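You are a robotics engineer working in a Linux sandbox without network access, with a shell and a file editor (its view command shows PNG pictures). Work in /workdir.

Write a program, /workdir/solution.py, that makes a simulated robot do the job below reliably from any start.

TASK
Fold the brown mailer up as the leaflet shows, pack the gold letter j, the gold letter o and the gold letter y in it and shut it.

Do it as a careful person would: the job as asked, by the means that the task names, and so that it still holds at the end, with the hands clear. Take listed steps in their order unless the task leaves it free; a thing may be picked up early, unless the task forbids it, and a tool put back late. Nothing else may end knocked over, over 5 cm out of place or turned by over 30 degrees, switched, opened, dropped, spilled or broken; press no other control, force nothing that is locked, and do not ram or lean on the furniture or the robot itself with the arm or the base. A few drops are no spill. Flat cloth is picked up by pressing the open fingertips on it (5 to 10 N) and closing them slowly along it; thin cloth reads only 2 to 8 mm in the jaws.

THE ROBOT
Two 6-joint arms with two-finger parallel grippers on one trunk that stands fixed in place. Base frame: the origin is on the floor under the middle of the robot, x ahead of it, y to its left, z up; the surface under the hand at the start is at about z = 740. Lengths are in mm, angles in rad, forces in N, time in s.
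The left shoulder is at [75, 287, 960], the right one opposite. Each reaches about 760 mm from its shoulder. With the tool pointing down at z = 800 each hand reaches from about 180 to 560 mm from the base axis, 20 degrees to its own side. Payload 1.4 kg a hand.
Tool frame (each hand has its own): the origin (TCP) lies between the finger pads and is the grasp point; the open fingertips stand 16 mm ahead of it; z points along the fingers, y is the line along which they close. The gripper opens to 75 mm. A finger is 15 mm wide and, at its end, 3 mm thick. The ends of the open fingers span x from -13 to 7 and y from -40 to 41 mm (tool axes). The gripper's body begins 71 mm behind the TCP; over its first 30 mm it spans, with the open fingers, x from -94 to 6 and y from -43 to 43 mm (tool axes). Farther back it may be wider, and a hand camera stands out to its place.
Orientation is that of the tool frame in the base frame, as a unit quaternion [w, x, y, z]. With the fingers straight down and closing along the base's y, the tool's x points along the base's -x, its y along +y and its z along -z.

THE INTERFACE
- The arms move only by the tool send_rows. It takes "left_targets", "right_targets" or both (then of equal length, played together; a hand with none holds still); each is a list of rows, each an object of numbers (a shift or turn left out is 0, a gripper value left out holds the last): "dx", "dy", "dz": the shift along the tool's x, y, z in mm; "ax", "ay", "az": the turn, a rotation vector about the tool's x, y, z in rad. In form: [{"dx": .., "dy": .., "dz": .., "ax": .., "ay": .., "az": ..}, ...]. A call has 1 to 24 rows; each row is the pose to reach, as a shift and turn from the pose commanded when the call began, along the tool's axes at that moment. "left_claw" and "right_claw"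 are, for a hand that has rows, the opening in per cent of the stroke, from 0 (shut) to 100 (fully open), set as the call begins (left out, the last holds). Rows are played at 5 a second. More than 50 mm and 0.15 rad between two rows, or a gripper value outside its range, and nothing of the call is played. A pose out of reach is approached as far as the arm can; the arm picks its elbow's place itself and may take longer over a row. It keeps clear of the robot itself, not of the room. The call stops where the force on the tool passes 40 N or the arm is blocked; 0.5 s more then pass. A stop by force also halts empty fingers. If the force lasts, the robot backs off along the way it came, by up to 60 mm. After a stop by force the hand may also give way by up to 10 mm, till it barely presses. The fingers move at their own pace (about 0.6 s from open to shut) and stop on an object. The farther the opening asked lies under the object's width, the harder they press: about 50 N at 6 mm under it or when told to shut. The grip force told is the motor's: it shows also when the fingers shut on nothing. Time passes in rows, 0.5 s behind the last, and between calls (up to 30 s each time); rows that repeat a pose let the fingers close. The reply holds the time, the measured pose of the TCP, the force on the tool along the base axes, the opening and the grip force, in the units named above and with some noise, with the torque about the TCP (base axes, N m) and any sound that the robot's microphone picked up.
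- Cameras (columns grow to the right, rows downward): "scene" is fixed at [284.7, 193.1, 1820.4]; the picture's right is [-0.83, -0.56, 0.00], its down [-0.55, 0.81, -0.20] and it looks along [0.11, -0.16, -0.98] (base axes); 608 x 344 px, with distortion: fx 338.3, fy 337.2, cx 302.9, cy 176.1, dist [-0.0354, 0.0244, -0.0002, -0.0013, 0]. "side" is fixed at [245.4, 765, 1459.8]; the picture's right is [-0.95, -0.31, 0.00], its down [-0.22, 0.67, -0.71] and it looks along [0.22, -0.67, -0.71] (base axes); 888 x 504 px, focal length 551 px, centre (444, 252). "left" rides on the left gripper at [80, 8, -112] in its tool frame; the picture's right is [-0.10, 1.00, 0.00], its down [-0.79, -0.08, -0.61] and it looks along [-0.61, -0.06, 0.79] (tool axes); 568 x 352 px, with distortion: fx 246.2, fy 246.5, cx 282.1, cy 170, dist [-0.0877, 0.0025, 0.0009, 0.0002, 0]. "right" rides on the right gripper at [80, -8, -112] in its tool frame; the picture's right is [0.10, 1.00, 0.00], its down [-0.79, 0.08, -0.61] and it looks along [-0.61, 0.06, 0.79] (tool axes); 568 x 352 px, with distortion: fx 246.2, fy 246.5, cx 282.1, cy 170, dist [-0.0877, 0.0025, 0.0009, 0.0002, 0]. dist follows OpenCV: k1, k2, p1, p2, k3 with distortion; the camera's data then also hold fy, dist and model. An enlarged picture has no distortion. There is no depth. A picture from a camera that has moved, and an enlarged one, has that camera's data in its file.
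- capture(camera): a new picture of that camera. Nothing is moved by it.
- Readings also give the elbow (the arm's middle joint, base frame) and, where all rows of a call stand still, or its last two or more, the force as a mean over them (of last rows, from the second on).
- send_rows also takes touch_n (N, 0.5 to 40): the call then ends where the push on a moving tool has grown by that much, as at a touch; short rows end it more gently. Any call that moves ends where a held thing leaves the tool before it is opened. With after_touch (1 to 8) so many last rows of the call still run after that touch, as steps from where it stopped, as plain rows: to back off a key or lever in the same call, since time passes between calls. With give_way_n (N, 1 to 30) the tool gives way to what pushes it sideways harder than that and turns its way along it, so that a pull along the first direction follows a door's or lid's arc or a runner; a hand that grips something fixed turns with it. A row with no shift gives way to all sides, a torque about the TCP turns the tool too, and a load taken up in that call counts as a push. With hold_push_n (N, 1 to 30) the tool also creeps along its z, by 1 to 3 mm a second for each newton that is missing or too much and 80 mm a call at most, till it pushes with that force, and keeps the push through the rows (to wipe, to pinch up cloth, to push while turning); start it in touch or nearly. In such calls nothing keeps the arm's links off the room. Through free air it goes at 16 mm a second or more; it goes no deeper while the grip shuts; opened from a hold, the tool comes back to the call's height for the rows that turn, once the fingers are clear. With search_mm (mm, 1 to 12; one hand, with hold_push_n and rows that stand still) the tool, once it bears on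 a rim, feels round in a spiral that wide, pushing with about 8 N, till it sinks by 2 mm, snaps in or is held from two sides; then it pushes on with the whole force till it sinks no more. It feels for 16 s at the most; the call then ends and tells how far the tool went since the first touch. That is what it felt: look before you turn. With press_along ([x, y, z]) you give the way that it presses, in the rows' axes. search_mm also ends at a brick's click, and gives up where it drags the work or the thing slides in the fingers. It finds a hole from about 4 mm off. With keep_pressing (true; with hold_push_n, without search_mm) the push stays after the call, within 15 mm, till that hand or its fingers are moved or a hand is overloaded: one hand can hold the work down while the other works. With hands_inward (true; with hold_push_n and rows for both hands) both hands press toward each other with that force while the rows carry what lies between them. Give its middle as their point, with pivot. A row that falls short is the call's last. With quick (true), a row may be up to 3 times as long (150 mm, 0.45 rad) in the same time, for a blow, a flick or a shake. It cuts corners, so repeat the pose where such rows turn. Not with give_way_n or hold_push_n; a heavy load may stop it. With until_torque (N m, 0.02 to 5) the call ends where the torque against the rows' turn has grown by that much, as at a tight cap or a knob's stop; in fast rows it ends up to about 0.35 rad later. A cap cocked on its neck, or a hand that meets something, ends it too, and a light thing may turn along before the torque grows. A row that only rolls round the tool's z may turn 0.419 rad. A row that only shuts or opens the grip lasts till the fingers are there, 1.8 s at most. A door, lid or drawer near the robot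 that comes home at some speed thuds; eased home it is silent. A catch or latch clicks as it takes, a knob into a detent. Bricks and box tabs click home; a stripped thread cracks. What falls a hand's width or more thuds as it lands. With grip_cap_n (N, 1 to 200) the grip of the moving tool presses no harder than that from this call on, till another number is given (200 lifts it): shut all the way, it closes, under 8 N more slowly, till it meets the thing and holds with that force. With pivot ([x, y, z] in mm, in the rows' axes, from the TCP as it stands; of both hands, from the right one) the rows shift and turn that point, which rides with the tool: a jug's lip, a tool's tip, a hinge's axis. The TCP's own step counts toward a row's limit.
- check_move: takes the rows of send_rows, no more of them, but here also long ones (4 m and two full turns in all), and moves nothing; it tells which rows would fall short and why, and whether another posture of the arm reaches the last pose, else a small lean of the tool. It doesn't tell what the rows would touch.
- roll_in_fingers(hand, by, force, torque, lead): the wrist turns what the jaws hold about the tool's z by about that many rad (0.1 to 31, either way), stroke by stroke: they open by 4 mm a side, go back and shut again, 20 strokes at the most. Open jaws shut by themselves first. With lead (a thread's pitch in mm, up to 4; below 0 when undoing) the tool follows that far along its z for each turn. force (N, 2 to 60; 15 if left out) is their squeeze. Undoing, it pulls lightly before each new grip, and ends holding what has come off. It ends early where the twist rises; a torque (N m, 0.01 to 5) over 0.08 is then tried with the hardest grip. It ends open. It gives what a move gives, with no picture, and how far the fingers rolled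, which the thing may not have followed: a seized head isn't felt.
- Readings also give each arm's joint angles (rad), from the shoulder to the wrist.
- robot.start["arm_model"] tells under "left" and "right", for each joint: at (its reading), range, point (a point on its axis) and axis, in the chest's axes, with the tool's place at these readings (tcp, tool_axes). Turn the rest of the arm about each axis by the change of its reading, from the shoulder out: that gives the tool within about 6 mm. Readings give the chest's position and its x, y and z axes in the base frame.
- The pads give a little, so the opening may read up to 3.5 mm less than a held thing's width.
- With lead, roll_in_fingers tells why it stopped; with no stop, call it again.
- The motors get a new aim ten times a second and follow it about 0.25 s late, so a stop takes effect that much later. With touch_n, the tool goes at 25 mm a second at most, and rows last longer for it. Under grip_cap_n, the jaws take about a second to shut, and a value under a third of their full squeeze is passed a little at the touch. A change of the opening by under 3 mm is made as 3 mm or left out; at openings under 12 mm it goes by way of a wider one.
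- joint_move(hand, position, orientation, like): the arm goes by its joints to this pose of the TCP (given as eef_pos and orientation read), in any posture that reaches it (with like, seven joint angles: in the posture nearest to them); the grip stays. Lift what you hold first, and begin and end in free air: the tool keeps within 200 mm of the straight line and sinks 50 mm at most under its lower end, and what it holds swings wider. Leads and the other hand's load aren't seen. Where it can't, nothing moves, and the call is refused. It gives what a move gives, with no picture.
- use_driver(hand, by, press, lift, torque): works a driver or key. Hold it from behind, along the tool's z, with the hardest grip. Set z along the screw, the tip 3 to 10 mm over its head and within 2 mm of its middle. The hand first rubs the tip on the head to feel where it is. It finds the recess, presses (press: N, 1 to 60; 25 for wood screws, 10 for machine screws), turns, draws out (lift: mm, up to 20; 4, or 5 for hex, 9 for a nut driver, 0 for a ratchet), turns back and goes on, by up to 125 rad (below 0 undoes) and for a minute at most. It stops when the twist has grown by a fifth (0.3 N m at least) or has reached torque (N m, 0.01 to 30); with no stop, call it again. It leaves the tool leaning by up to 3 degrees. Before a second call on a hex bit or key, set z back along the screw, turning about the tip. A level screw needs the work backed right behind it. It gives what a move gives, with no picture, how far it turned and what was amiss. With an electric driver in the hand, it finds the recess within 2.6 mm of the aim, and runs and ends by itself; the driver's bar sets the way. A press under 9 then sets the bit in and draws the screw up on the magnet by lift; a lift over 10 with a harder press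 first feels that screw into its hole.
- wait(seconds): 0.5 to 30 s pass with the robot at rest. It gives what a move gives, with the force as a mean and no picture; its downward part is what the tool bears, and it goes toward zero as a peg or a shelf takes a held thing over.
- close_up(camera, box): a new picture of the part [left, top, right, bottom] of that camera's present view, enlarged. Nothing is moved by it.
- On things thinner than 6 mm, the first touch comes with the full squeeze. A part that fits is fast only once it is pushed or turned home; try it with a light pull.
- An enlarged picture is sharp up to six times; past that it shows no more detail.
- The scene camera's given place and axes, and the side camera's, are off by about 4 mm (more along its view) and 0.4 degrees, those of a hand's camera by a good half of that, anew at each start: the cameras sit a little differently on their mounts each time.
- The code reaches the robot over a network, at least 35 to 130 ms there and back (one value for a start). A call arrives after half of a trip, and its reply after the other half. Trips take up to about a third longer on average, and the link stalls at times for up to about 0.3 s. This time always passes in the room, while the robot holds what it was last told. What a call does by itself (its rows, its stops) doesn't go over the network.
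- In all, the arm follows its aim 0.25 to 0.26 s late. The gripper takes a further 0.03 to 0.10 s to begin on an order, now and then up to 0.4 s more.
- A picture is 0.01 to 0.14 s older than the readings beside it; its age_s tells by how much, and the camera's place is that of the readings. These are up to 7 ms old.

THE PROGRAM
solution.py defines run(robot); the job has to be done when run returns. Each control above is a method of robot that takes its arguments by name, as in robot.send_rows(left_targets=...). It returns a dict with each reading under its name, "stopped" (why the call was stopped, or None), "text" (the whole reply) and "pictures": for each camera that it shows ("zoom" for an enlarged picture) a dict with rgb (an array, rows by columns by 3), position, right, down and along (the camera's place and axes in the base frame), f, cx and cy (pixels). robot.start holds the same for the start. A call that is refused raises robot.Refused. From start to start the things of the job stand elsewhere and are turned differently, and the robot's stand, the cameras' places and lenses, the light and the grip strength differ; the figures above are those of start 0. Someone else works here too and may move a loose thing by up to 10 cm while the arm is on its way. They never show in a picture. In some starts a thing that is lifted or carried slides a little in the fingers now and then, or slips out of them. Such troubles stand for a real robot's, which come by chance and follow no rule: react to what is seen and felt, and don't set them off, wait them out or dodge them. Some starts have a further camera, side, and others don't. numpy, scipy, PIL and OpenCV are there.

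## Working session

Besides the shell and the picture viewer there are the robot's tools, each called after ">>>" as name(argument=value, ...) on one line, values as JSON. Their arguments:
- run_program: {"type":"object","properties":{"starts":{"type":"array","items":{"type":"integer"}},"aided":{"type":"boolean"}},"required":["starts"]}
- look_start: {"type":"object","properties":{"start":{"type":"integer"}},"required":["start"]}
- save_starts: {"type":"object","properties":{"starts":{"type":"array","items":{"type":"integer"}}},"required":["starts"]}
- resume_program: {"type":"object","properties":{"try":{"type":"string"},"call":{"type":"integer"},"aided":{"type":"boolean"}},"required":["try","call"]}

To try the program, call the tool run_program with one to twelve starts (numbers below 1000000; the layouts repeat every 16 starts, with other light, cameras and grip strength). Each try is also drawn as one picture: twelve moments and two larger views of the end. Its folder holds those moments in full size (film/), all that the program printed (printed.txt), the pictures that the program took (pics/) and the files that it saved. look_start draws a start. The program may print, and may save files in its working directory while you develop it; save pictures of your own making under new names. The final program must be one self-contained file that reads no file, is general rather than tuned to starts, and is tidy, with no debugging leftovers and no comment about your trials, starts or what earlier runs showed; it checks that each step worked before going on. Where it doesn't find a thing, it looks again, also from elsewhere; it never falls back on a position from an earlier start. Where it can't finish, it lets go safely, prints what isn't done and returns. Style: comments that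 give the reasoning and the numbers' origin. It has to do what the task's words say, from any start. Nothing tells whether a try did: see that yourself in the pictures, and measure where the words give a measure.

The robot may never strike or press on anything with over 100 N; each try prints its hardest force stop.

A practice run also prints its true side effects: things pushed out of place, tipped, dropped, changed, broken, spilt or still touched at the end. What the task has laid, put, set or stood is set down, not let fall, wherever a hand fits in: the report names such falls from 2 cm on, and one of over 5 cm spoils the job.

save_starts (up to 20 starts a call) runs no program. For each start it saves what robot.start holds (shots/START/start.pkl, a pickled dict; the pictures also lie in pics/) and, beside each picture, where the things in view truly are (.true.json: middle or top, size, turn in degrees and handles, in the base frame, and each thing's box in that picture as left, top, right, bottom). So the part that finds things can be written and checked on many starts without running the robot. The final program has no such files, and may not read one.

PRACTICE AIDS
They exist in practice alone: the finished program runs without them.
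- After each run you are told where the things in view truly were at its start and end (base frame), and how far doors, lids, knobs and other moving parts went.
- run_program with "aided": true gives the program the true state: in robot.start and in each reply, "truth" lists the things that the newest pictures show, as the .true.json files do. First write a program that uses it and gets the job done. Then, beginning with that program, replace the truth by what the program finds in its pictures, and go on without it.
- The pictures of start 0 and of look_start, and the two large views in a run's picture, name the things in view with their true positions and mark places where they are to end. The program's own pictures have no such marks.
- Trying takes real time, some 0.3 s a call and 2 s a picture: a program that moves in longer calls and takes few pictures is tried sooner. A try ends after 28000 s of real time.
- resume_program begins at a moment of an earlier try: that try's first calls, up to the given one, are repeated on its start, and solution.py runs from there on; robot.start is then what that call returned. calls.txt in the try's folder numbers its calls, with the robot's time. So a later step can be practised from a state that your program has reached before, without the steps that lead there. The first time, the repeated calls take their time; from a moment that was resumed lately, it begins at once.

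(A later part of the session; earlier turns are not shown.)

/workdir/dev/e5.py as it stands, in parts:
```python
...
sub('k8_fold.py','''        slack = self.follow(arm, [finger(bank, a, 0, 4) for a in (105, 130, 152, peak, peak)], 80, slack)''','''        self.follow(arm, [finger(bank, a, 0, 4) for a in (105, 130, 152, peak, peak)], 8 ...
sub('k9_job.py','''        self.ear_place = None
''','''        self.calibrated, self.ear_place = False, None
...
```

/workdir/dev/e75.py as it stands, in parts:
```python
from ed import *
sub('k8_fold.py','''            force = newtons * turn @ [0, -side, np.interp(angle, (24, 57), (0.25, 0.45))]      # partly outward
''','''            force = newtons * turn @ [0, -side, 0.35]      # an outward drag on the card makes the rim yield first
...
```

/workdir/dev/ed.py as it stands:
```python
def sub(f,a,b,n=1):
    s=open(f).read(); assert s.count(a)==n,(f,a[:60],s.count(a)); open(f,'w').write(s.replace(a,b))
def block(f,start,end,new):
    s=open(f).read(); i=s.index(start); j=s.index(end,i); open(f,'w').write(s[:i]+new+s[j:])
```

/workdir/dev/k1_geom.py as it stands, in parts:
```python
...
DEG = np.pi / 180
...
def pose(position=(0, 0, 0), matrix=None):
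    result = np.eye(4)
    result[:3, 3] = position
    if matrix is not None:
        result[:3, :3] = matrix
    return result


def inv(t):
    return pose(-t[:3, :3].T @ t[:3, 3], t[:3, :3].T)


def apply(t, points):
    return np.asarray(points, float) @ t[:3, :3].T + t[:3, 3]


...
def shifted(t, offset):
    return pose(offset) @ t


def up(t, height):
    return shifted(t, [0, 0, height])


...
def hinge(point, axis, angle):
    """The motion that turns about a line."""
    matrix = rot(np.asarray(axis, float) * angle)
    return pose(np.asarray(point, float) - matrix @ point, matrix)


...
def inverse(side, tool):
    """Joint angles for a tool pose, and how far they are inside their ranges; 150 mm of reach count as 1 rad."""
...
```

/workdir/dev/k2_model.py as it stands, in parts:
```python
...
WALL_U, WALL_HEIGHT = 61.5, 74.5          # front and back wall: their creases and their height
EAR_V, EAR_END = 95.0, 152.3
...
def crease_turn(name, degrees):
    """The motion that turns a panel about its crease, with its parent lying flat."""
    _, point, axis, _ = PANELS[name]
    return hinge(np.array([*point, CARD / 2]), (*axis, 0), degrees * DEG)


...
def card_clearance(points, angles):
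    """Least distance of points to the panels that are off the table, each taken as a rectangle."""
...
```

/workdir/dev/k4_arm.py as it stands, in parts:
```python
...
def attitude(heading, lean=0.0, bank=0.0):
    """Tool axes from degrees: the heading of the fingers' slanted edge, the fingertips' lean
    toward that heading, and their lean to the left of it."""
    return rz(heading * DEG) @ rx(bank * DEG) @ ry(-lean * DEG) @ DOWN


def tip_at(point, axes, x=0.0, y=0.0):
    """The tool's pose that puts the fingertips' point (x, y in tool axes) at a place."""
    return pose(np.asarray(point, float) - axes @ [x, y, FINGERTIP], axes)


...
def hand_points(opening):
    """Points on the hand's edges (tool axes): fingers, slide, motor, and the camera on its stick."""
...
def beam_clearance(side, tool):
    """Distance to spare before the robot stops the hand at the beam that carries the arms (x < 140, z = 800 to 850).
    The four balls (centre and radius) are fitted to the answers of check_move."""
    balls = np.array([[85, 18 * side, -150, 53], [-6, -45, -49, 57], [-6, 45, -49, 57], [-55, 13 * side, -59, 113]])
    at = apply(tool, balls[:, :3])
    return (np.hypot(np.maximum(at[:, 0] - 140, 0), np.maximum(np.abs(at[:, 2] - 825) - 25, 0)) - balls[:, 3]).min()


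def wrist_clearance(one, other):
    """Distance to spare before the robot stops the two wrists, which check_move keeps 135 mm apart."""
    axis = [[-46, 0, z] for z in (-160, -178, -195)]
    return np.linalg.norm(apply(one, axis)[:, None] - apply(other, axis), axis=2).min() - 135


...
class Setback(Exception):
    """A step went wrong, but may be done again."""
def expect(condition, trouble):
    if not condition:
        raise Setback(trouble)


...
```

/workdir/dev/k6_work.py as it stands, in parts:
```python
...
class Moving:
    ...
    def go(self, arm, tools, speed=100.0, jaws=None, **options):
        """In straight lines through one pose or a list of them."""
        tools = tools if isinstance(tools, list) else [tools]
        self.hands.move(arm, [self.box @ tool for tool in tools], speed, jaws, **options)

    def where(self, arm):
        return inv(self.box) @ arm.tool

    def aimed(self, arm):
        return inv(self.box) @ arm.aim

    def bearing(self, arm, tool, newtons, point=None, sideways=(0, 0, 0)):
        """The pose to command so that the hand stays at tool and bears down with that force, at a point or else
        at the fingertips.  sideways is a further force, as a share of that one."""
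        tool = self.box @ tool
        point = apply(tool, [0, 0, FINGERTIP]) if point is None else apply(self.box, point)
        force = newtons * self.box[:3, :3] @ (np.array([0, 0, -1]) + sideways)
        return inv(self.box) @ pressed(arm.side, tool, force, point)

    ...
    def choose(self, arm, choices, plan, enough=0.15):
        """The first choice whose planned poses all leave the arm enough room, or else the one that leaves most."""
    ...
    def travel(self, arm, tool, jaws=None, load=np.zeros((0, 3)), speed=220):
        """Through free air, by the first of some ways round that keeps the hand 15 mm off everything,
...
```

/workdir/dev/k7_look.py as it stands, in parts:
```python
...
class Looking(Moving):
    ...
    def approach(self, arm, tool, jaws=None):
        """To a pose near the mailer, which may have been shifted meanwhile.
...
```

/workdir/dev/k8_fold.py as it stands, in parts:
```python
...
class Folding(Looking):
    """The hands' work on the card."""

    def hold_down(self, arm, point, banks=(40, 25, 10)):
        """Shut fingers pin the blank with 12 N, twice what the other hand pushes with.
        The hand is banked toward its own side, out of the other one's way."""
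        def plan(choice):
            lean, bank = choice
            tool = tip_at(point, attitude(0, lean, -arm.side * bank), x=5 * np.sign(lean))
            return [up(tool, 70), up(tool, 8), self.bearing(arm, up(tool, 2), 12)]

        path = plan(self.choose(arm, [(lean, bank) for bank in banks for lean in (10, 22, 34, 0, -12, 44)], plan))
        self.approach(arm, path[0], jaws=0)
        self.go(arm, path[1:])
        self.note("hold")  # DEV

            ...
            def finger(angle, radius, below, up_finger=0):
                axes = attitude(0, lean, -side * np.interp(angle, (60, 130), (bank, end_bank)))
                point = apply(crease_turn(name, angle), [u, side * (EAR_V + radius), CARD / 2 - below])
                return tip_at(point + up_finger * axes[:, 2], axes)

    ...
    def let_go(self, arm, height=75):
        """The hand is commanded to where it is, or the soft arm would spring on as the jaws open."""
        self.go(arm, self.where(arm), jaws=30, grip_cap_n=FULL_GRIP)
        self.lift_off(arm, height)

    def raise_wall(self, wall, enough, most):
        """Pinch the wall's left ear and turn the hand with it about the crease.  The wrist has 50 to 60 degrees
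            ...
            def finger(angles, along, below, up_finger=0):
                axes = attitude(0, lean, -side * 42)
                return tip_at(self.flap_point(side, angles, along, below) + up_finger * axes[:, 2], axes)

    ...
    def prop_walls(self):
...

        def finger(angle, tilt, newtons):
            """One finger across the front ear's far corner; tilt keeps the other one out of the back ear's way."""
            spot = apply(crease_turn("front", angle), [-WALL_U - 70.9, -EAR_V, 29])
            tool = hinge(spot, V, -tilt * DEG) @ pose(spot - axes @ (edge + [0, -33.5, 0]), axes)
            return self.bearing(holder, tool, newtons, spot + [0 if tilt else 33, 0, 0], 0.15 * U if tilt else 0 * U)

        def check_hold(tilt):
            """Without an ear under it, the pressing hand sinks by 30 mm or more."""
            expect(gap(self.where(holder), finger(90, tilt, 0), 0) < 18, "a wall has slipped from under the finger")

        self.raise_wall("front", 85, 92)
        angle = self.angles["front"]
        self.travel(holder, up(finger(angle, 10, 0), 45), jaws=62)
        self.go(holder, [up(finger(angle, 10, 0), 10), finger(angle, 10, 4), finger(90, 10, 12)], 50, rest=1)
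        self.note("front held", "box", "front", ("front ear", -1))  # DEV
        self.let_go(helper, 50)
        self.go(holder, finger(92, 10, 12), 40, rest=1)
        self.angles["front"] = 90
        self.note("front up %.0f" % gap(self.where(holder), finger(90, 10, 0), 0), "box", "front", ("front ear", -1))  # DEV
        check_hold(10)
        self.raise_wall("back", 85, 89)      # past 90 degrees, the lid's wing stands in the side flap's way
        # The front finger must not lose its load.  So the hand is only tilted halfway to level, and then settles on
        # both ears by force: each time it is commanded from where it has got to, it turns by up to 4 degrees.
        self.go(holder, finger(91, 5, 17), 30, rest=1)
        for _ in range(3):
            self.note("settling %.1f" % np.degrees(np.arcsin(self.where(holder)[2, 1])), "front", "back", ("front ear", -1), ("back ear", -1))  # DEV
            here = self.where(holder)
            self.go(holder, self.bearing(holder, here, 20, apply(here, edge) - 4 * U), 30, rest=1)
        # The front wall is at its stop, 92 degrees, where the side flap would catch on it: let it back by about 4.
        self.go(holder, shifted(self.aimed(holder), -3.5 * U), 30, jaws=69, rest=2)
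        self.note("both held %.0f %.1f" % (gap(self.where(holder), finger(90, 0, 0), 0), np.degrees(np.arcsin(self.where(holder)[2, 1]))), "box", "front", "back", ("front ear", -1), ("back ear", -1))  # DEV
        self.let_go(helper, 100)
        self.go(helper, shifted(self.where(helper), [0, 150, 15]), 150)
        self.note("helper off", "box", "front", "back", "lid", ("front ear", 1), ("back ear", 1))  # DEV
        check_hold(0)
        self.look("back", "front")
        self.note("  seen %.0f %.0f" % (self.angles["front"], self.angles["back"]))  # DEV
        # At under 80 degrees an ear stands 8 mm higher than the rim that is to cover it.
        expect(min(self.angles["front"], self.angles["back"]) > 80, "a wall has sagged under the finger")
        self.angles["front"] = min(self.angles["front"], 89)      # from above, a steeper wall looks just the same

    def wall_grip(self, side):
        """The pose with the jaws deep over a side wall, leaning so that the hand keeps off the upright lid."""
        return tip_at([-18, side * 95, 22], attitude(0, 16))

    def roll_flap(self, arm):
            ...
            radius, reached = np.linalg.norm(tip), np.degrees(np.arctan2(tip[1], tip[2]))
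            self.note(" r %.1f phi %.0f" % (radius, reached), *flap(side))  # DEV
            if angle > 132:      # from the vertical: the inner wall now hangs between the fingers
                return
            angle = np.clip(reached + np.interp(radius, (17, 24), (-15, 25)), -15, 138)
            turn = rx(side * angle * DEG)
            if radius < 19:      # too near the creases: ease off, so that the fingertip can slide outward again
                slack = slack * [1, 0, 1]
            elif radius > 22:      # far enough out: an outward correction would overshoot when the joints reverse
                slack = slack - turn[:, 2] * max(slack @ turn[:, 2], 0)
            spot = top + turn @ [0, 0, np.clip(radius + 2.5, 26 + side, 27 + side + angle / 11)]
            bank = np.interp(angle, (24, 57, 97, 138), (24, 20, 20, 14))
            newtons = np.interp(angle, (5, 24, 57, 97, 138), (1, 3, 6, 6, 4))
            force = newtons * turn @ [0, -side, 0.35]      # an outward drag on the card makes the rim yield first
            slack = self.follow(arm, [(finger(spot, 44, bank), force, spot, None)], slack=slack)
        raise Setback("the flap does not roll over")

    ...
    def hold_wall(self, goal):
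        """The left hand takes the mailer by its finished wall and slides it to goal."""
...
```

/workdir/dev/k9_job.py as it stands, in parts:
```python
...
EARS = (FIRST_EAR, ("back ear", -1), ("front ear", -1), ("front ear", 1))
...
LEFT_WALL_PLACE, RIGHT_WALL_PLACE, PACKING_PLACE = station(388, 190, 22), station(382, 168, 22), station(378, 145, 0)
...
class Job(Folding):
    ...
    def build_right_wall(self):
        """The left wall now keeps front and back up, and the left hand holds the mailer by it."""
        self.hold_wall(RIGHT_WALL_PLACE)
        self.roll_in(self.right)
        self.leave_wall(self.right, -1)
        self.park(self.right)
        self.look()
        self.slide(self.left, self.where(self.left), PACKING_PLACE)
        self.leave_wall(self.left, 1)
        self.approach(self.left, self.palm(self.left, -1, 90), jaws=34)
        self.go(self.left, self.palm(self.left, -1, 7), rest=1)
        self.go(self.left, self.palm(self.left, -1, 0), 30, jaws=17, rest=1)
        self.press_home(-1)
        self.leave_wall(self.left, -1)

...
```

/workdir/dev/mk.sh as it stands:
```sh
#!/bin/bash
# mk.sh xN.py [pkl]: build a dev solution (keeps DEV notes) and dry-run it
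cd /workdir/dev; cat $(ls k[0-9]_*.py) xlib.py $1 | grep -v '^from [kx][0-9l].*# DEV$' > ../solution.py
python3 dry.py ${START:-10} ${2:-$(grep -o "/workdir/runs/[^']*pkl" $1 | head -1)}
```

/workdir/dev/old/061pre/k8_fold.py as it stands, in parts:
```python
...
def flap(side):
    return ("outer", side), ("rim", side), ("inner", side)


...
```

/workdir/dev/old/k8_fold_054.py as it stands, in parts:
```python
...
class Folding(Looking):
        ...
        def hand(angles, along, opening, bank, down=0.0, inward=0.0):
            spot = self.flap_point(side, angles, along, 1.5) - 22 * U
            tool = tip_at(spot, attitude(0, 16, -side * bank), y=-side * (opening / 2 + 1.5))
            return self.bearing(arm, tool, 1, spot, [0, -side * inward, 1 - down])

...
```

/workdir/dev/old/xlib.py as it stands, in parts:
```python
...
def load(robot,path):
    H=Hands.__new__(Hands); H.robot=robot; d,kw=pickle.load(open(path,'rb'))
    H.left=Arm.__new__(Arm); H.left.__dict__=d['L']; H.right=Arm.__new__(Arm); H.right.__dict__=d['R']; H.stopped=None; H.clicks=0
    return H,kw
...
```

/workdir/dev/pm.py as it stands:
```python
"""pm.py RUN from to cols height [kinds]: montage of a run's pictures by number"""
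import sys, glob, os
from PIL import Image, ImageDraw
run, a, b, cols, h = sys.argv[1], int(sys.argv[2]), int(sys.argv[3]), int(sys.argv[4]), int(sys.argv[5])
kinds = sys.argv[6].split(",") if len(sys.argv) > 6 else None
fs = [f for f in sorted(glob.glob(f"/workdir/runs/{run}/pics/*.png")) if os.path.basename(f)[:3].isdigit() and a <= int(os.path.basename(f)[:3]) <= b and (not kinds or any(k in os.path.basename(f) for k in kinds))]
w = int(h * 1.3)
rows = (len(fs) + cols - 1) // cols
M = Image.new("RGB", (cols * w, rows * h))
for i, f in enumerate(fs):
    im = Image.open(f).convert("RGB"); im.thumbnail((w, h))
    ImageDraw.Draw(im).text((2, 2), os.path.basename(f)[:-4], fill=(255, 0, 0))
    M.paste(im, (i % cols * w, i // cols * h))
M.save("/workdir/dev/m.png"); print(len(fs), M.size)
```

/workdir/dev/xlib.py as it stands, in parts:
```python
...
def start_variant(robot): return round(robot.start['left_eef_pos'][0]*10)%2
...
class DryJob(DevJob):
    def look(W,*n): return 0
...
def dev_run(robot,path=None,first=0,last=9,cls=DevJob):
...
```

```bash
cd /workdir; python3 dev/pm.py 077_start228 363 454 3 400; grep -nE "^(36[5-9]|37[0-9]|43[0-9]|44[0-4]) " runs/077_start228/calls.txt | cut -c1-170 | head -8
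```

```text
6 (1560, 800)
365:365 659.1 s send_rows
366:366 660.1 s send_rows
367:367 661.3 s send_rows
368:368 662.4 s send_rows
369:369 663.6 s send_rows
370:370 665.2 s send_rows
371:371 666.6 s send_rows
372:372 668.1 s send_rows
```

View /workdir/dev/m.png

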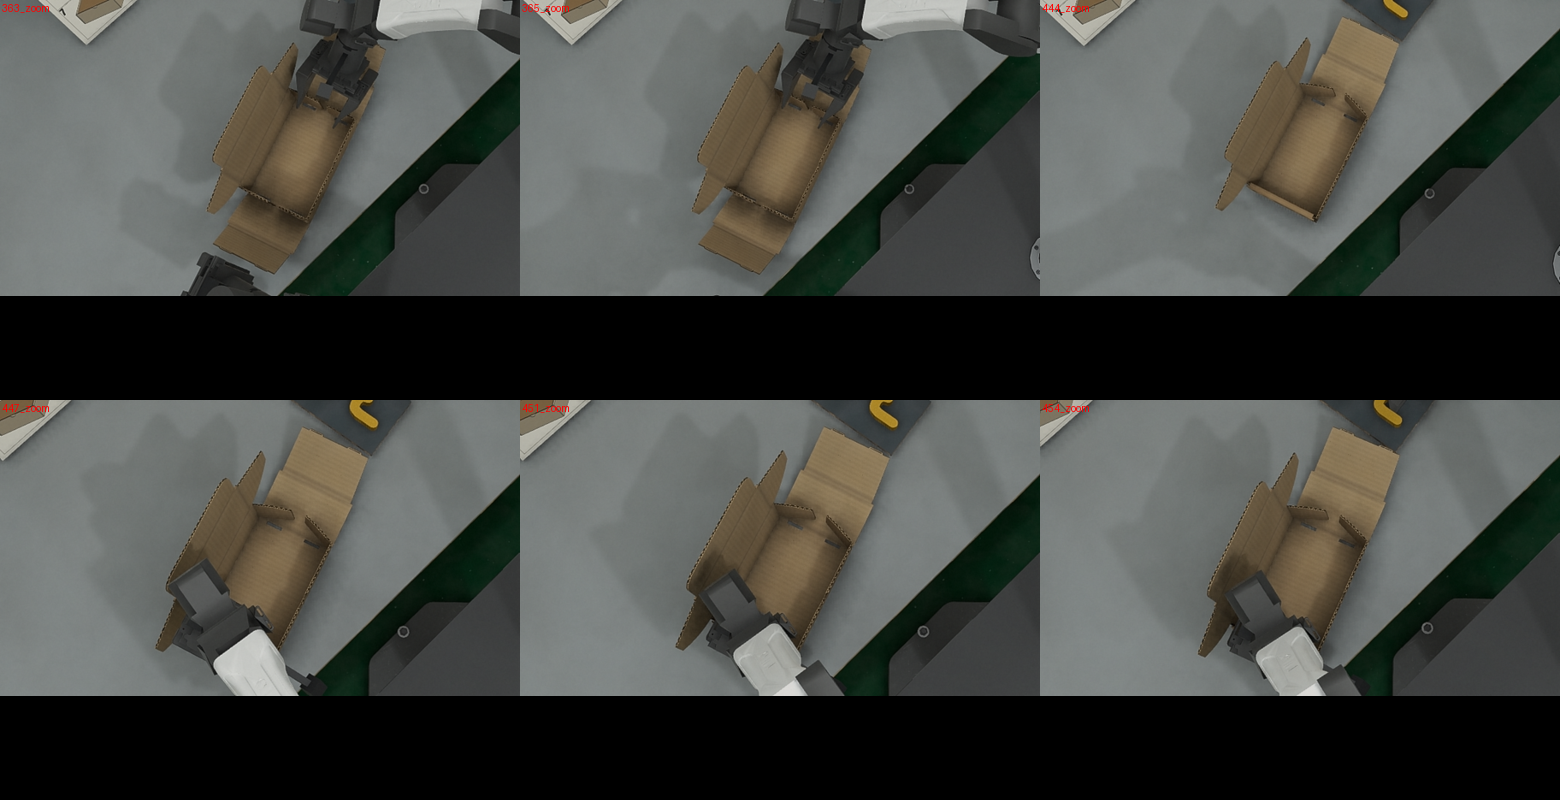

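```bash
cd /workdir/dev; cat > e30.py <<'EOF'
from ed import *
f='k8_fold.py'
sub(f,'''    """The hands' work on the card."""

''','''    """The hands' work on the card."""

    def __init__(self, robot):
        super().__init__(robot)
        self.poise = 5                     # how far behind its fingers' middle the hand that props both walls presses

''')
block(f,'''        def finger(angle, tilt, newtons):
            """One finger across''','''    def wall_grip(self, side):''','''        def finger(angle, tilt, newtons):
            """One finger across the front ear's far corner; tilt keeps the other one out of the back ear's way."""
            spot = apply(crease_turn("front", angle), [-WALL_U - 70.9, -EAR_V, 29])
            tool = hinge(spot, V, -tilt * DEG) @ pose(spot - axes @ (edge + [0, -35.5, 0]), axes)
            return self.bearing(holder, tool, newtons, spot, 0.15 * U)

        def check_hold(tilt):
            """Without an ear under it, the pressing hand sinks by 30 mm or more."""
            expect(finger(90, tilt, 0)[2, 3] - self.where(holder)[2, 3] < 18, "a wall has slipped from under a finger")

        def settle(times):
            """Each time that the hand is commanded from where it has got to, it turns by about 2 degrees toward the
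            finger with less load.  The wrist's friction favours the front one, so the press is set toward the rear."""
            for _ in range(times):
                self.note("settling %.1f" % np.degrees(np.arcsin(self.where(holder)[2, 1])), "front", "back", ("front ear", -1), ("back ear", -1))  # DEV
                here = self.where(holder)
                self.go(holder, self.bearing(holder, here, 20, apply(here, edge) + self.poise * U), 30, rest=1)

        self.raise_wall("front", 85, 92)
        angle = self.angles["front"]
        self.travel(holder, up(finger(angle, 10, 0), 45), jaws=66)
        self.go(holder, [up(finger(angle, 10, 0), 10), finger(angle, 10, 4), finger(90, 10, 12)], 50, rest=1)
        self.note("front held", "box", "front", ("front ear", -1))  # DEV
        self.let_go(helper, 50)
        self.go(holder, finger(92, 10, 12), 40, rest=1)
        self.angles["front"] = 90
        self.note("front up %.0f" % (finger(90, 10, 0)[2, 3] - self.where(holder)[2, 3]), "box", "front", ("front ear", -1))  # DEV
        check_hold(10)
        self.raise_wall("back", 85, 89)      # past 90 degrees, the lid's wing stands in the side flap's way
        self.go(holder, finger(91, 5, 17), 30, rest=1)      # only halfway to level, lest the front finger lose its load
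        settle(3)
        # The front wall is at its stop, 92 degrees, where the side flap would catch on it: let it back by about 4.
        self.go(holder, shifted(self.aimed(holder), -3.5 * U), 30, jaws=73, rest=2)
        settle(2)
        self.note("both held %.0f %.1f" % (finger(90, 0, 0)[2, 3] - self.where(holder)[2, 3], np.degrees(np.arcsin(self.where(holder)[2, 1]))), "box", "front", "back", ("front ear", -1), ("back ear", -1))  # DEV
        self.let_go(helper, 100)
        self.go(helper, shifted(self.where(helper), [0, 150, 15]), 150)
        self.note("helper off", "box", "front", "back", "lid", ("front ear", 1), ("back ear", 1))  # DEV
        check_hold(0)
        self.look("back", "front")
        self.note("  seen %.0f %.0f" % (self.angles["front"], self.angles["back"]))  # DEV
        for wall, way in (("back", 1), ("front", -1)):
            if self.angles[wall] < 78:      # its ear would stand 10 mm higher than the rim that is to cover it
                self.poise += 8 * way
                raise Setback(f"the {wall} wall has sagged under the finger")
        self.angles["front"] = min(self.angles["front"], 89)      # from above, a steeper wall looks just the same

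    def swing_ears_in(self):
        """The propping hand may have dragged the right ears outward, where the side flap would jam under them.
        The open fingers go through them as through swing doors.  That turns both to about 158 degrees, from where
        they spring back to 85 or more."""
        def plan(lean):
            return [tip_at([0, v, z], attitude(-90, lean), x=6)
                    for v, z in ((-122, 125), (-122, 38), (-38, 38), (-112, 38), (-112, 125))]

        path = plan(self.choose(self.right, (0, -8, 8, -16), plan))
        self.approach(self.right, path[0], jaws=75)
        self.note("ears before", "box", "front", "back", ("front ear", -1), ("back ear", -1), ("outer", -1))  # DEV
        self.go(self.right, path[1:3], 70, rest=1)
        self.note("ears in", "box", "front", "back", ("front ear", -1), ("back ear", -1), ("outer", -1))  # DEV
        self.go(self.right, path[3:], 70)
        self.note("ears after", "box", "front", "back", ("front ear", -1), ("back ear", -1), ("outer", -1))  # DEV

''')
sub(f,'''            elif radius > 22:      # far enough out: an outward correction would overshoot when the joints reverse
''','''            elif radius > 22 and arm is self.right:      # its joints reverse on this arc: it would overshoot outward
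''')
sub(f,'''            force = newtons * turn @ [0, -side, 0.35]      # an outward drag on the card makes the rim yield first
''','''            drag = 0.35 if arm is self.right else 0.45      # an outward drag on the card makes the rim yield first
            force = newtons * turn @ [0, -side, drag]
''')
f='k9_job.py'
sub(f,'''        self.hold_wall(RIGHT_WALL_PLACE)
''','''        self.hold_wall(RIGHT_WALL_PLACE)
        if self.angles["outer", -1] < 30:      # a flap that has been up has turned the ears in itself
            self.swing_ears_in()
''')
EOF
cat ed.py; python3 e30.py; cat > x24.py <<'EOF'
from xlib import *  # DEV
class Bent(DevJob):
    def swing_ears_in(W):
        if start_variant(W.robot) or W.dry:
            path=[tip_at([0,v,z],attitude(-90,0),x=-10) for v,z in ((-70,125),(-70,45),(-114,45),(-80,45),(-80,125))]
            W.approach(W.right,path[0],jaws=75); W.go(W.right,path[1:3],70,rest=1)
            W.note("ears bent", ("front ear", -1), ("back ear", -1), ("outer", -1)); W.go(W.right,path[3:],70)
        super().swing_ears_in()
def run(robot):
    dev_run(robot,None,0,5,Bent)
EOF
cat > t30.py <<'EOF'
from k9_job import *
np.set_printoptions(precision=2,suppress=True)
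print(attitude(-90,0), attitude(-90,-38))
ang={'back':87,'front':87,('outer',-1):20,('rim',-1):1,('inner',-1):22,**dict.fromkeys(flap(1),90)}
for lean in (0,-8,8,-16):
    for v,z in ((-122,125),(-122,38),(-38,38)):
        t=tip_at([0,v,z],attitude(-90,lean),x=6)
        P=apply(t,hand_points(75))
        a=dict(ang); a.update(dict.fromkeys(EARS,179 if v>-60 else 90))
        T=RIGHT_WALL_PLACE@t
        L=RIGHT_WALL_PLACE@tip_at([-18,95,22],attitude(0,16))
        print(lean,v,z,'card %.0f'%card_clearance(P,a),'u',P[:,0].min().round(),P[:,0].max().round(),'hand %.0f'%cKDTree(apply(inv(RIGHT_WALL_PLACE)@L,hand_points(9))).query(P)[0].min(),'wrist %.0f'%wrist_clearance(T,L), 'ik',inverse(-1,T)[1:])
EOF
python3 t30.py; grep -n "def margin" -A12 k4_arm.py; grep -n "def tip_at" -A8 k*.py | head -12
```

```text
def sub(f,a,b,n=1):
    s=open(f).read(); assert s.count(a)==n,(f,a[:60],s.count(a)); open(f,'w').write(s.replace(a,b))
def block(f,start,end,new):
    s=open(f).read(); i=s.index(start); j=s.index(end,i); open(f,'w').write(s[:i]+new+s[j:])
[[-0.  1.  0.]
 [ 1.  0.  0.]
 [ 0.  0. -1.]] [[-0.    1.   -0.  ]
 [ 0.79  0.    0.62]
 [ 0.62  0.   -0.79]]
0 -122 125 card 7 u -71.0 71.0 hand 91 wrist 143 ik (np.float64(0.100091207555483),)
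0 -122 38 card 0 u -71.0 71.0 hand 84 wrist 135 ik (np.float64(0.19841659277386636),)
0 -38 38 card 0 u -71.0 71.0 hand 11 wrist 52 ik (np.float64(0.040296012893653595),)
-8 -122 125 card 7 u -71.0 71.0 hand 108 wrist 165 ik (np.float64(0.1756019969057771),)
-8 -122 38 card 0 u -71.0 71.0 hand 104 wrist 159 ik (np.float64(0.24505945947965824),)
-8 -38 38 card 0 u -71.0 71.0 hand 27 wrist 75 ik (np.float64(0.08459116229296115),)
8 -122 125 card 7 u -71.0 71.0 hand 72 wrist 121 ik (np.float64(-0.07129722732152488),)
8 -122 38 card 0 u -71.0 71.0 hand 66 wrist 107 ik (np.float64(0.14597647662813795),)
8 -38 38 card 0 u -71.0 71.0 hand 13 wrist 24 ik (np.float64(-0.07331021183478091),)
-16 -122 125 card 6 u -71.0 71.0 hand 128 wrist 185 ik (np.float64(0.24243502067902606),)
-16 -122 38 card 0 u -71.0 71.0 hand 124 wrist 181 ik (np.float64(0.28689139438041944),)
-16 -38 38 card 0 u -71.0 71.0 hand 48 wrist 98 ik (np.float64(0.11766378881453843),)
155:    def margin(self, tool):
156-        """Room to the nearest limit: of a joint in rad, or of the beam in units of 150 mm."""
157-        read = self.reading_for(tool)
158-        return min(inverse(self.side, read)[1], beam_clearance(self.side, read) / 150)
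159-
160-    def swing_path(self, here, there):
161-        """Poses after here up to there, evenly spaced in the joints, so that none is out of range."""
162-        first, last = (inverse(self.side, self.reading_for(tool))[0] for tool in (here, there))
163-        shares = np.linspace(0, 1, int(np.abs(last - first).max() / 0.25) + 2)[1:-1]
164-        reads = [forward(self.side, first + share * (last - first)) for share in shares]
165-        return [true_tool(self.side, self.errors, read) for read in reads] + [there]
166-
167-    def camera(self, picture, errors=None):
k4_arm.py:18:def tip_at(point, axes, x=0.0, y=0.0):
k4_arm.py-19-    """The tool's pose that puts the fingertips' point (x, y in tool axes) at a place."""
k4_arm.py-20-    return pose(np.asarray(point, float) - axes @ [x, y, FINGERTIP], axes)
k4_arm.py-21-
k4_arm.py-22-
k4_arm.py-23-def backed_off(tool, distance):
k4_arm.py-24-    return tool @ pose([0, 0, -distance])
k4_arm.py-25-
k4_arm.py-26-
```

```bash
cd /workdir/dev; sed -n '/^def hand_points/,/^def /p' k*_arm.py | head -40; grep -n "def finger_parts" -A22 k4_arm.py | head -50; cat > t31.py <<'EOF'
from k9_job import *
np.set_printoptions(precision=0,suppress=True)
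axes = attitude(-90, -38); edge = np.array([-27, 0, -1])
for jaws,sh in ((62,0),(69,-3.5),(66,0),(73,-3.5)):
    half=(jaws if not sh else jaws-7)/2+2.5
    spot = apply(crease_turn("front", 90), [-WALL_U - 70.9, -EAR_V, 29])
    t=shifted(pose(spot - axes @ (edge + [0, -half, 0]), axes),sh*U)
    P=apply(t,hand_points(jaws)); Q=P[P[:,0]>55]
    print(jaws,t[:3,3],Q.min(0),Q.max(0))
EOF
python3 t31.py
```

```text
def hand_points(opening):
    """Points on the hand's edges (tool axes): fingers, slide, motor, and the camera on its stick."""
    points = []
    for z in np.arange(FINGERTIP, -69, -8.4):
        thick = max(3 + 0.152 * (FINGERTIP - z), 6.5 - 0.44 * (z + 7))
        slanted = max(-6 - 1.24 * (FINGERTIP - z), -94)
        points += [[x, s * (opening / 2 + y), z]
                   for x in (slanted, slanted / 2, 7) for y in (0, thick) for s in (1, -1)]
    points += [[x, y, -76] for x in (-94, -44, 6) for y in (-45, 0, 45)]
    points += [[-44 + 32 * np.cos(a), 32 * np.sin(a), z] for a in np.arange(8) * np.pi / 4 for z in (-110, -160, -210)]
    points += [[x, y, z] for x in (20, 36, 53, 70, 86, 102) for y in (-20, 20) for z in (-105, -135)]
    return np.array(points)


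def finger_parts(tool, opening):
41:def finger_parts(tool, opening):
42-    """Sets of points whose hulls cover the slide and each finger, with 2 mm to spare."""
43-    hand = hand_points(opening)
44-    _, y, z = hand.T
45-    return [apply(tool, np.r_[hand[part] + [0, 2, 2], hand[part] + [0, -2, 2]])
46-            for part in ((z < -55) & (z > -80), (y > 0) & (z > -70), (y < 0) & (z > -70))]
47-
48-
49-def arm_parts(side, read, tool, opening):
50-    """Sets of points whose hulls cover the links, the fingers with their slide, the motor, and the camera."""
51-    ball = np.array([unit(v) for v in itertools.product((-1, 0, 1), repeat=3) if any(v)])
52-    joints = arm_points(side, inverse(side, read)[0])[0]
53-    hand = hand_points(opening)
54-    groups = (hand[:, 2] > -80, (hand[:, 2] < -70) & (hand[:, 0] < 10), hand[:, 0] > 10)
55-    return ([np.r_[a + 58 * ball, b + 58 * ball] for a, b in zip(joints, joints[1:] + [apply(tool, [-44, 0, -215])])]
56-            + [(apply(tool, hand[group])[:, None] + 10 * ball).reshape(-1, 3) for group in groups])
57-
58-
59-def beam_clearance(side, tool):
60-    """Distance to spare before the robot stops the hand at the beam that carries the arms (x < 140, z = 800 to 850).
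61-    The four balls (centre and radius) are fitted to the answers of check_move."""
62-    balls = np.array([[85, 18 * side, -150, 53], [-6, -45, -49, 57], [-6, 45, -49, 57], [-55, 13 * side, -59, 113]])
63-    at = apply(tool, balls[:, :3])
62 [ -1. -73.  88.] [  56. -189.   74.] [ 64. -99. 146.]
69 [ -4. -73.  88.] [  56. -189.   74.] [ 64. -99. 146.]
66 [  1. -73.  88.] [  57. -189.   73.] [ 68. -94. 146.]
73 [ -2. -73.  88.] [  57. -189.   73.] [ 68. -94. 146.]
```

```bash
cd /workdir/dev; cat > e31.py <<'EOF'
from ed import *
f='k8_fold.py'
sub(f,'edge + [0, -35.5, 0]','edge + [0, -33.5, 0]')
sub(f,'45), jaws=66)','45), jaws=62)')
sub(f,'30, jaws=73, rest=2)','30, jaws=69, rest=2)')
EOF
python3 e31.py; sed -n '/^def attitude/,/^def /p;/^def card_clearance/,/^def /p' k*_*.py | head -30; cat > t30.py <<'EOF'
from k9_job import *
np.set_printoptions(precision=2,suppress=True)
ang={'back':87,'front':87,('outer',-1):20,('rim',-1):1,('inner',-1):22,**dict.fromkeys(flap(1),90)}
for lean in (-8,-14,-20):
  for bank in (10,-10):
    for v,z in ((-122,125),(-122,42),(-38,42)):
        t=tip_at([3,v,z],attitude(-90,lean,bank),x=6)
        P=apply(t,hand_points(75))
        a=dict(ang); a.update(dict.fromkeys(EARS,179))
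        T=RIGHT_WALL_PLACE@t
        L=RIGHT_WALL_PLACE@tip_at([-18,95,22],attitude(0,16))
        print(lean,bank,v,z,'card %.0f'%card_clearance(P,a),'u',P[:,0].min().round(),P[:,0].max().round(),'hand %.0f'%cKDTree(apply(inv(RIGHT_WALL_PLACE)@L,hand_points(9))).query(P)[0].min(),'wrist %.0f'%wrist_clearance(T,L), 'ik %.2f beam %.0f'%(inverse(-1,T)[1],beam_clearance(-1,T)))
EOF
python3 t30.py
```

```text
def card_clearance(points, angles):
    """Least distance of points to the panels that are off the table, each taken as a rectangle."""
    least = np.inf
    for name, place in panel_poses(angles).items():
        if not np.allclose(place, np.eye(4)):
            corners, local = np.array(PANELS[name][3]), apply(inv(place), points)
            beyond = np.maximum([*corners.min(0), 0] - local, local - [*corners.max(0), CARD])
            least = min(least, np.linalg.norm(np.maximum(beyond, 0), axis=1).min())
    return least


def panel_edge(corners):
def attitude(heading, lean=0.0, bank=0.0):
    """Tool axes from degrees: the heading of the fingers' slanted edge, the fingertips' lean
    toward that heading, and their lean to the left of it."""
    return rz(heading * DEG) @ rx(bank * DEG) @ ry(-lean * DEG) @ DOWN


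def tip_at(point, axes, x=0.0, y=0.0):
-8 10 -122 125 card 18 u -81.0 61.0 hand 107 wrist 163 ik 0.24 beam 192
-8 10 -122 42 card 7 u -81.0 61.0 hand 108 wrist 158 ik 0.24 beam 182
-8 10 -38 42 card 4 u -81.0 61.0 hand 33 wrist 74 ik 0.07 beam 150
-8 -10 -122 125 card 0 u -55.0 87.0 hand 116 wrist 169 ik -0.22 beam 213
-8 -10 -122 42 card 0 u -55.0 87.0 hand 100 wrist 163 ik 0.01 beam 203
-8 -10 -38 42 card 0 u -55.0 87.0 hand 35 wrist 81 ik -0.14 beam 171
-14 10 -122 125 card 18 u -81.0 63.0 hand 121 wrist 178 ik 0.27 beam 193
-14 10 -122 42 card 0 u -81.0 63.0 hand 124 wrist 175 ik 0.27 beam 185
-14 10 -38 42 card 2 u -81.0 63.0 hand 48 wrist 91 ik 0.10 beam 154
-14 -10 -122 125 card 0 u -57.0 87.0 hand 130 wrist 184 ik -0.19 beam 213
-14 -10 -122 42 card 0 u -57.0 87.0 hand 116 wrist 180 ik 0.06 beam 204
-14 -10 -38 42 card 0 u -57.0 87.0 hand 47 wrist 97 ik -0.07 beam 172
-20 10 -122 125 card 18 u -81.0 65.0 hand 137 wrist 193 ik 0.30 beam 195
-20 10 -122 42 card 0 u -81.0 65.0 hand 139 wrist 191 ik 0.30 beam 189
-20 10 -38 42 card 4 u -81.0 65.0 hand 58 wrist 108 ik 0.13 beam 157
-20 -10 -122 125 card 0 u -59.0 87.0 hand 146 wrist 198 ik -0.11 beam 211
-20 -10 -122 42 card 0 u -59.0 87.0 hand 132 wrist 195 ik 0.10 beam 205
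-20 -10 -38 42 card 0 u -59.0 87.0 hand 61 wrist 113 ik -0.00 beam 173
```

```bash
cd /workdir/dev; cat > e32.py <<'EOF'
from ed import *
f='k8_fold.py'
block(f,'''        The open fingers go through them as''','''        self.approach(self.right, path[0], jaws=75)''','''        The open fingers go through them as through swing doors.  That turns both to about 158 degrees, from where
        they spring back to 85 or more.  The bank keeps the hand off the lid, the lean keeps it off the left hand."""
        path = [tip_at([3, v, z], attitude(-90, lean, 10), x=6)
                for v, z, lean in ((-122, 125, -8), (-122, 42, -8), (-38, 42, -17), (-112, 42, -8), (-112, 125, -8))]
''')
sub('x24.py','[tip_at([0,v,z],attitude(-90,0),x=-10) for v,z in ((-70,125),(-70,45),(-114,45),(-80,45),(-80,125))]','[tip_at([3,v,z],attitude(-90,-8,10),x=-6) for v,z in ((-62,125),(-62,56),(-101,56),(-68,56),(-68,125))]')
EOF
python3 e32.py; time ./mk.sh x24.py 2>&1 | tail -12
```

```text
!! build_left_wall press_rim 1688 l beam -0 call 235 
dry ok, calls 290
left 7 [1.2 1.3 1.8 1.1 1.1 2.3]
right 7 [0.9 1.1 1.8 1.2 1.1 1.8]
DONE 290 290
real	0m18.938s
user	0m18.973s
sys	0m0.071s
```

```bash
cd /workdir/dev; sed -i 's/(-101,56)/(-98,56)/' x24.py; ./mk.sh x24.py 2>&1 | tail -2
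```

```text
right 7 [0.9 1.1 1.8 1.2 1.1 1.8]
DONE 290 290
```

>>> run_program(starts=[225,228,230,232,200,204,206,231,242,249,251,255], aided=true)

```text
start 225: the program ran to its end; ended at 867 s after 485 calls; force stops 3, the hardest at 40 N; side effects: none; picture: runs/078_start225/film.png
truly, at the start (base frame, mm): brown mailer middle [452.0, 265.0, 741.0], turned -81.0 degrees; gold letter j middle [440.0, -59.0, 757.0], turned 97.0 degrees; brown mailer inside top [456.0, 266.0, 743.0], turned -81.0 degrees; gold letter o middle [528.0, -49.0, 757.0], turned 97.0 degrees; gold letter y middle [615.0, -38.0, 757.0], turned 97.0 degrees; brown mailer front wall middle [354.0, 250.0, 741.0], turned to 0.0 degrees (shut 90.0, open 0.0); brown mailer left front ear middle [336.0, 371.0, 741.0], turned to -0.0 degrees (shut 90.0, open 0.0); brown mailer right front ear middle [374.0, 129.0, 741.0], turned to -0.0 degrees (shut 90.0, open 0.0); brown mailer left outer wall middle [431.0, 400.0, 741.0], turned to 0.0 degrees (shut 90.0, open 0.0); brown mailer left wall top middle [424.0, 440.0, 741.0], turned to 0.0 degrees (shut 90.0, open 0.0); brown mailer right outer wall middle [473.0, 131.0, 741.0], turned to 0.0 degrees (shut 90.0, open 0.0); brown mailer left inner wall middle [418.0, 480.0, 741.0], turned to 0.0 degrees (shut 90.0, open 0.0); brown mailer right wall top middle [479.0, 91.0, 741.0], turned to 0.0 degrees (shut 90.0, open 0.0); brown mailer back wall middle [550.0, 281.0, 741.0], turned to -0.0 degrees (shut 90.0, open 0.0); brown mailer left back ear middle [529.0, 402.0, 741.0], turned to 0.0 degrees (shut 90.0, open 0.0); brown mailer right inner wall middle [486.0, 51.0, 741.0], turned to 0.0 degrees (shut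 90.0, open 0.0)
truly, at the end (base frame, mm): brown mailer middle [379.0, 149.0, 741.0], turned -91.0 degrees; gold letter j middle [440.0, -59.0, 757.0], turned 97.0 degrees; brown mailer inside top [383.0, 149.0, 743.0], turned -91.0 degrees; gold letter o middle [528.0, -49.0, 757.0], turned 97.0 degrees; gold letter y middle [615.0, -38.0, 757.0], turned 97.0 degrees; brown mailer left wall top middle [381.0, 245.0, 817.0], turned to 82.9 degrees (shut 90.0, open 0.0); brown mailer left front ear middle [347.0, 245.0, 778.0], turned to 89.6 degrees (shut 90.0, open 0.0); brown mailer left lid wing middle [446.0, 263.0, 876.0], turned to 0.1 degrees (shut 90.0, open 0.0); brown mailer left outer wall middle [381.0, 248.0, 779.0], turned to 89.7 degrees (shut 90.0, open 0.0); brown mailer left inner wall middle [381.0, 241.0, 780.0], turned to 96.5 degrees (shut 90.0, open 0.0); brown mailer left back ear middle [415.0, 244.0, 778.0], turned to 89.6 degrees (shut 90.0, open 0.0)
truly, parts that move: brown mailer front wall turns from 90 (shut) to 0 (open) degrees: 0 at the start, -0.1 to 92.2 on the way, 89.2 at the end; brown mailer left front ear turns from 90 (shut) to 0 (open) degrees: -0 at the start, -0 to 172 on the way, 89.6 at the end; brown mailer right front ear turns from 90 (shut) to 0 (open) degrees: -0 at the start, -0 to 172 on the way, 89.5 at the end; brown mailer left outer wall turns from 90 (shut) to 0 (open) degrees: 0 at the start, -0.1 to 91.2 on the way, 89.7 at the end; brown mailer left wall top turns from 90 (shut) to 0 (open) degrees: 0 at the start, -0.8 to 98.2 on the way, 82.9 at the end; brown mailer right outer wall turns from 90 (shut) to 0 (open) degrees: 0 at the start, -1.2 to 90.4 on the way, 89.6 at the end; brown mailer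 left inner wall turns from 90 (shut) to 0 (open) degrees: 0 at the start, 0 to 110.9 on the way, 96.5 at the end; brown mailer right wall top turns from 90 (shut) to 0 (open) degrees: 0 at the start, -4.3 to 94.9 on the way, 93.4 at the end
DONE 485 866.6

start 228: the program ran to its end; ended at 717 s after 399 calls; force stops 2, the hardest at 40 N; side effects: none; picture: runs/078_start228/film.png
truly, at the start (base frame, mm): brown mailer middle [380.0, 224.0, 741.0], turned -105.0 degrees; gold letter j middle [487.0, -126.0, 757.0], turned 100.0 degrees; brown mailer inside top [384.0, 223.0, 743.0], turned -105.0 degrees; gold letter o middle [574.0, -111.0, 757.0], turned 100.0 degrees; gold letter y middle [660.0, -96.0, 757.0], turned 100.0 degrees; brown mailer front wall middle [285.0, 249.0, 741.0], turned to 0.0 degrees (shut 90.0, open 0.0); brown mailer back wall middle [476.0, 199.0, 741.0], turned to -0.0 degrees (shut 90.0, open 0.0); brown mailer left outer wall middle [415.0, 356.0, 741.0], turned to 0.0 degrees (shut 90.0, open 0.0); brown mailer left front ear middle [317.0, 367.0, 741.0], turned to -0.0 degrees (shut 90.0, open 0.0); brown mailer right outer wall middle [346.0, 92.0, 741.0], turned to 0.0 degrees (shut 90.0, open 0.0); brown mailer right front ear middle [255.0, 130.0, 741.0], turned to -0.0 degrees (shut 90.0, open 0.0); brown mailer left wall top middle [425.0, 395.0, 741.0], turned to 0.0 degrees (shut 90.0, open 0.0); brown mailer left back ear middle [506.0, 318.0, 741.0], turned to 0.0 degrees (shut 90.0, open 0.0); brown mailer right back ear middle [444.0, 81.0, 741.0], turned to 0.0 degrees (shut 90.0, open 0.0); brown mailer right wall top middle [335.0, 53.0, 741.0], turned to 0.0 degrees (shut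 90.0, open 0.0); brown mailer left inner wall middle [435.0, 434.0, 741.0], turned to 0.0 degrees (shut 90.0, open 0.0)
truly, at the end (base frame, mm): brown mailer middle [371.0, 150.0, 741.0], turned -92.0 degrees; gold letter j middle [487.0, -126.0, 757.0], turned 100.0 degrees; brown mailer inside top [375.0, 150.0, 743.0], turned -92.0 degrees; gold letter o middle [574.0, -111.0, 757.0], turned 100.0 degrees; gold letter y middle [660.0, -96.0, 757.0], turned 100.0 degrees; brown mailer left wall top middle [374.0, 245.0, 816.0], turned to 91.2 degrees (shut 90.0, open 0.0); brown mailer left front ear middle [340.0, 246.0, 778.0], turned to 89.5 degrees (shut 90.0, open 0.0); brown mailer left lid wing middle [439.0, 263.0, 876.0], turned to 0.1 degrees (shut 90.0, open 0.0); brown mailer left outer wall middle [374.0, 248.0, 779.0], turned to 89.6 degrees (shut 90.0, open 0.0); brown mailer left inner wall middle [374.0, 241.0, 779.0], turned to 88.3 degrees (shut 90.0, open 0.0); brown mailer left back ear middle [408.0, 244.0, 778.0], turned to 89.5 degrees (shut 90.0, open 0.0)
truly, parts that move: brown mailer front wall turns from 90 (shut) to 0 (open) degrees: 0 at the start, 0 to 92.2 on the way, 89.2 at the end; brown mailer back wall turns from 90 (shut) to 0 (open) degrees: -0 at the start, -0.1 to 89.1 on the way, 89.1 at the end; brown mailer left outer wall turns from 90 (shut) to 0 (open) degrees: 0 at the start, -0.1 to 92.2 on the way, 89.6 at the end; brown mailer left front ear turns from 90 (shut) to 0 (open) degrees: -0 at the start, -0 to 172 on the way, 89.5 at the end; brown mailer right outer wall turns from 90 (shut) to 0 (open) degrees: 0 at the start, -0.1 to 90.4 on the way, 89.6 at the end; brown mailer right front ear turns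 from 90 (shut) to 0 (open) degrees: -0 at the start, -0 to 172 on the way, 89.5 at the end; brown mailer left wall top turns from 90 (shut) to 0 (open) degrees: 0 at the start, -0.6 to 98.1 on the way, 91.2 at the end; brown mailer left back ear turns from 90 (shut) to 0 (open) degrees: 0 at the start, 0 to 172 on the way, 89.5 at the end
DONE 399 717.4

start 230: the program ran to its end; ended at 827 s after 468 calls; force stops 2, the hardest at 40 N; side effects: none; picture: runs/078_start230/film.png
truly, at the start (base frame, mm): brown mailer middle [304.0, 119.0, 741.0], turned -103.0 degrees; gold letter j middle [273.0, -222.0, 757.0], turned 56.0 degrees; brown mailer inside top [308.0, 118.0, 743.0], turned -103.0 degrees; gold letter o middle [346.0, -272.0, 757.0], turned 56.0 degrees; gold letter y middle [419.0, -321.0, 757.0], turned 56.0 degrees; order board middle [346.0, -272.0, 744.0], turned 56.0 degrees; brown mailer right outer wall middle [275.0, -14.0, 741.0], turned to 0.0 degrees (shut 90.0, open 0.0); brown mailer right front ear middle [182.0, 21.0, 741.0], turned to -0.0 degrees (shut 90.0, open 0.0); brown mailer front wall middle [208.0, 141.0, 741.0], turned to 0.0 degrees (shut 90.0, open 0.0); brown mailer right wall top middle [266.0, -54.0, 741.0], turned to 0.0 degrees (shut 90.0, open 0.0); brown mailer right back ear middle [373.0, -22.0, 741.0], turned to 0.0 degrees (shut 90.0, open 0.0); brown mailer back wall middle [401.0, 98.0, 741.0], turned to -0.0 degrees (shut 90.0, open 0.0); brown mailer right inner wall middle [257.0, -93.0, 741.0], turned to 0.0 degrees (shut 90.0, open 0.0); brown mailer left outer wall middle [334.0, 252.0, 741.0], turned to 0.0 degrees (shut 90.0, open 0.0); brown mailer left front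 ear middle [236.0, 260.0, 741.0], turned to -0.0 degrees (shut 90.0, open 0.0); brown mailer right lid wing middle [471.0, -36.0, 741.0], turned to 0.0 degrees (shut 90.0, open 0.0)
truly, at the end (base frame, mm): brown mailer middle [380.0, 148.0, 741.0], turned -90.0 degrees; gold letter j middle [273.0, -222.0, 757.0], turned 56.0 degrees; brown mailer inside top [384.0, 148.0, 743.0], turned -90.0 degrees; gold letter o middle [346.0, -272.0, 757.0], turned 56.0 degrees; gold letter y middle [419.0, -321.0, 757.0], turned 56.0 degrees; brown mailer left wall top middle [379.0, 243.0, 817.0], turned to 86.8 degrees (shut 90.0, open 0.0); order board middle [346.0, -272.0, 744.0], turned 56.0 degrees; brown mailer left lid wing middle [444.0, 264.0, 876.0], turned to 0.1 degrees (shut 90.0, open 0.0); brown mailer left front ear middle [345.0, 243.0, 778.0], turned to 89.5 degrees (shut 90.0, open 0.0); brown mailer left outer wall middle [379.0, 247.0, 779.0], turned to 89.6 degrees (shut 90.0, open 0.0); brown mailer left inner wall middle [379.0, 239.0, 780.0], turned to 92.7 degrees (shut 90.0, open 0.0); brown mailer left back ear middle [414.0, 243.0, 778.0], turned to 89.5 degrees (shut 90.0, open 0.0)
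truly, parts that move: brown mailer right outer wall turns from 90 (shut) to 0 (open) degrees: 0 at the start, -0.1 to 90.4 on the way, 89.6 at the end; brown mailer right front ear turns from 90 (shut) to 0 (open) degrees: -0 at the start, -0 to 172 on the way, 89.6 at the end; brown mailer front wall turns from 90 (shut) to 0 (open) degrees: 0 at the start, 0 to 92.2 on the way, 89.2 at the end; brown mailer right wall top turns from 90 (shut) to 0 (open) degrees: 0 at the start, -1.5 to 97.9 on the way, 93.4 at the end; brown mailer right back ear turns from 90 (shut) to 0 (open) degrees: 0 at the start, 0 to 172 on the way, 89.6 at the end; brown mailer back wall turns from 90 (shut) to 0 (open) degrees: -0 at the start, -0.5 to 89.1 on the way, 89.1 at the end; brown mailer right inner wall turns from 90 (shut) to 0 (open) degrees: 0 at the start, 0 to 111.4 on the way, 86.1 at the end; brown mailer left outer wall turns from 90 (shut) to 0 (open) degrees: 0 at the start, -0.1 to 91.8 on the way, 89.6 at the end
Setback in raising front and back and locking the left wall: a wall has slipped from under a finger.
DONE 468 826.5

start 232: the program ran to its end; ended at 885 s after 482 calls; force stops 1, the hardest at 40 N; side effects: none; picture: runs/078_start232/film.png
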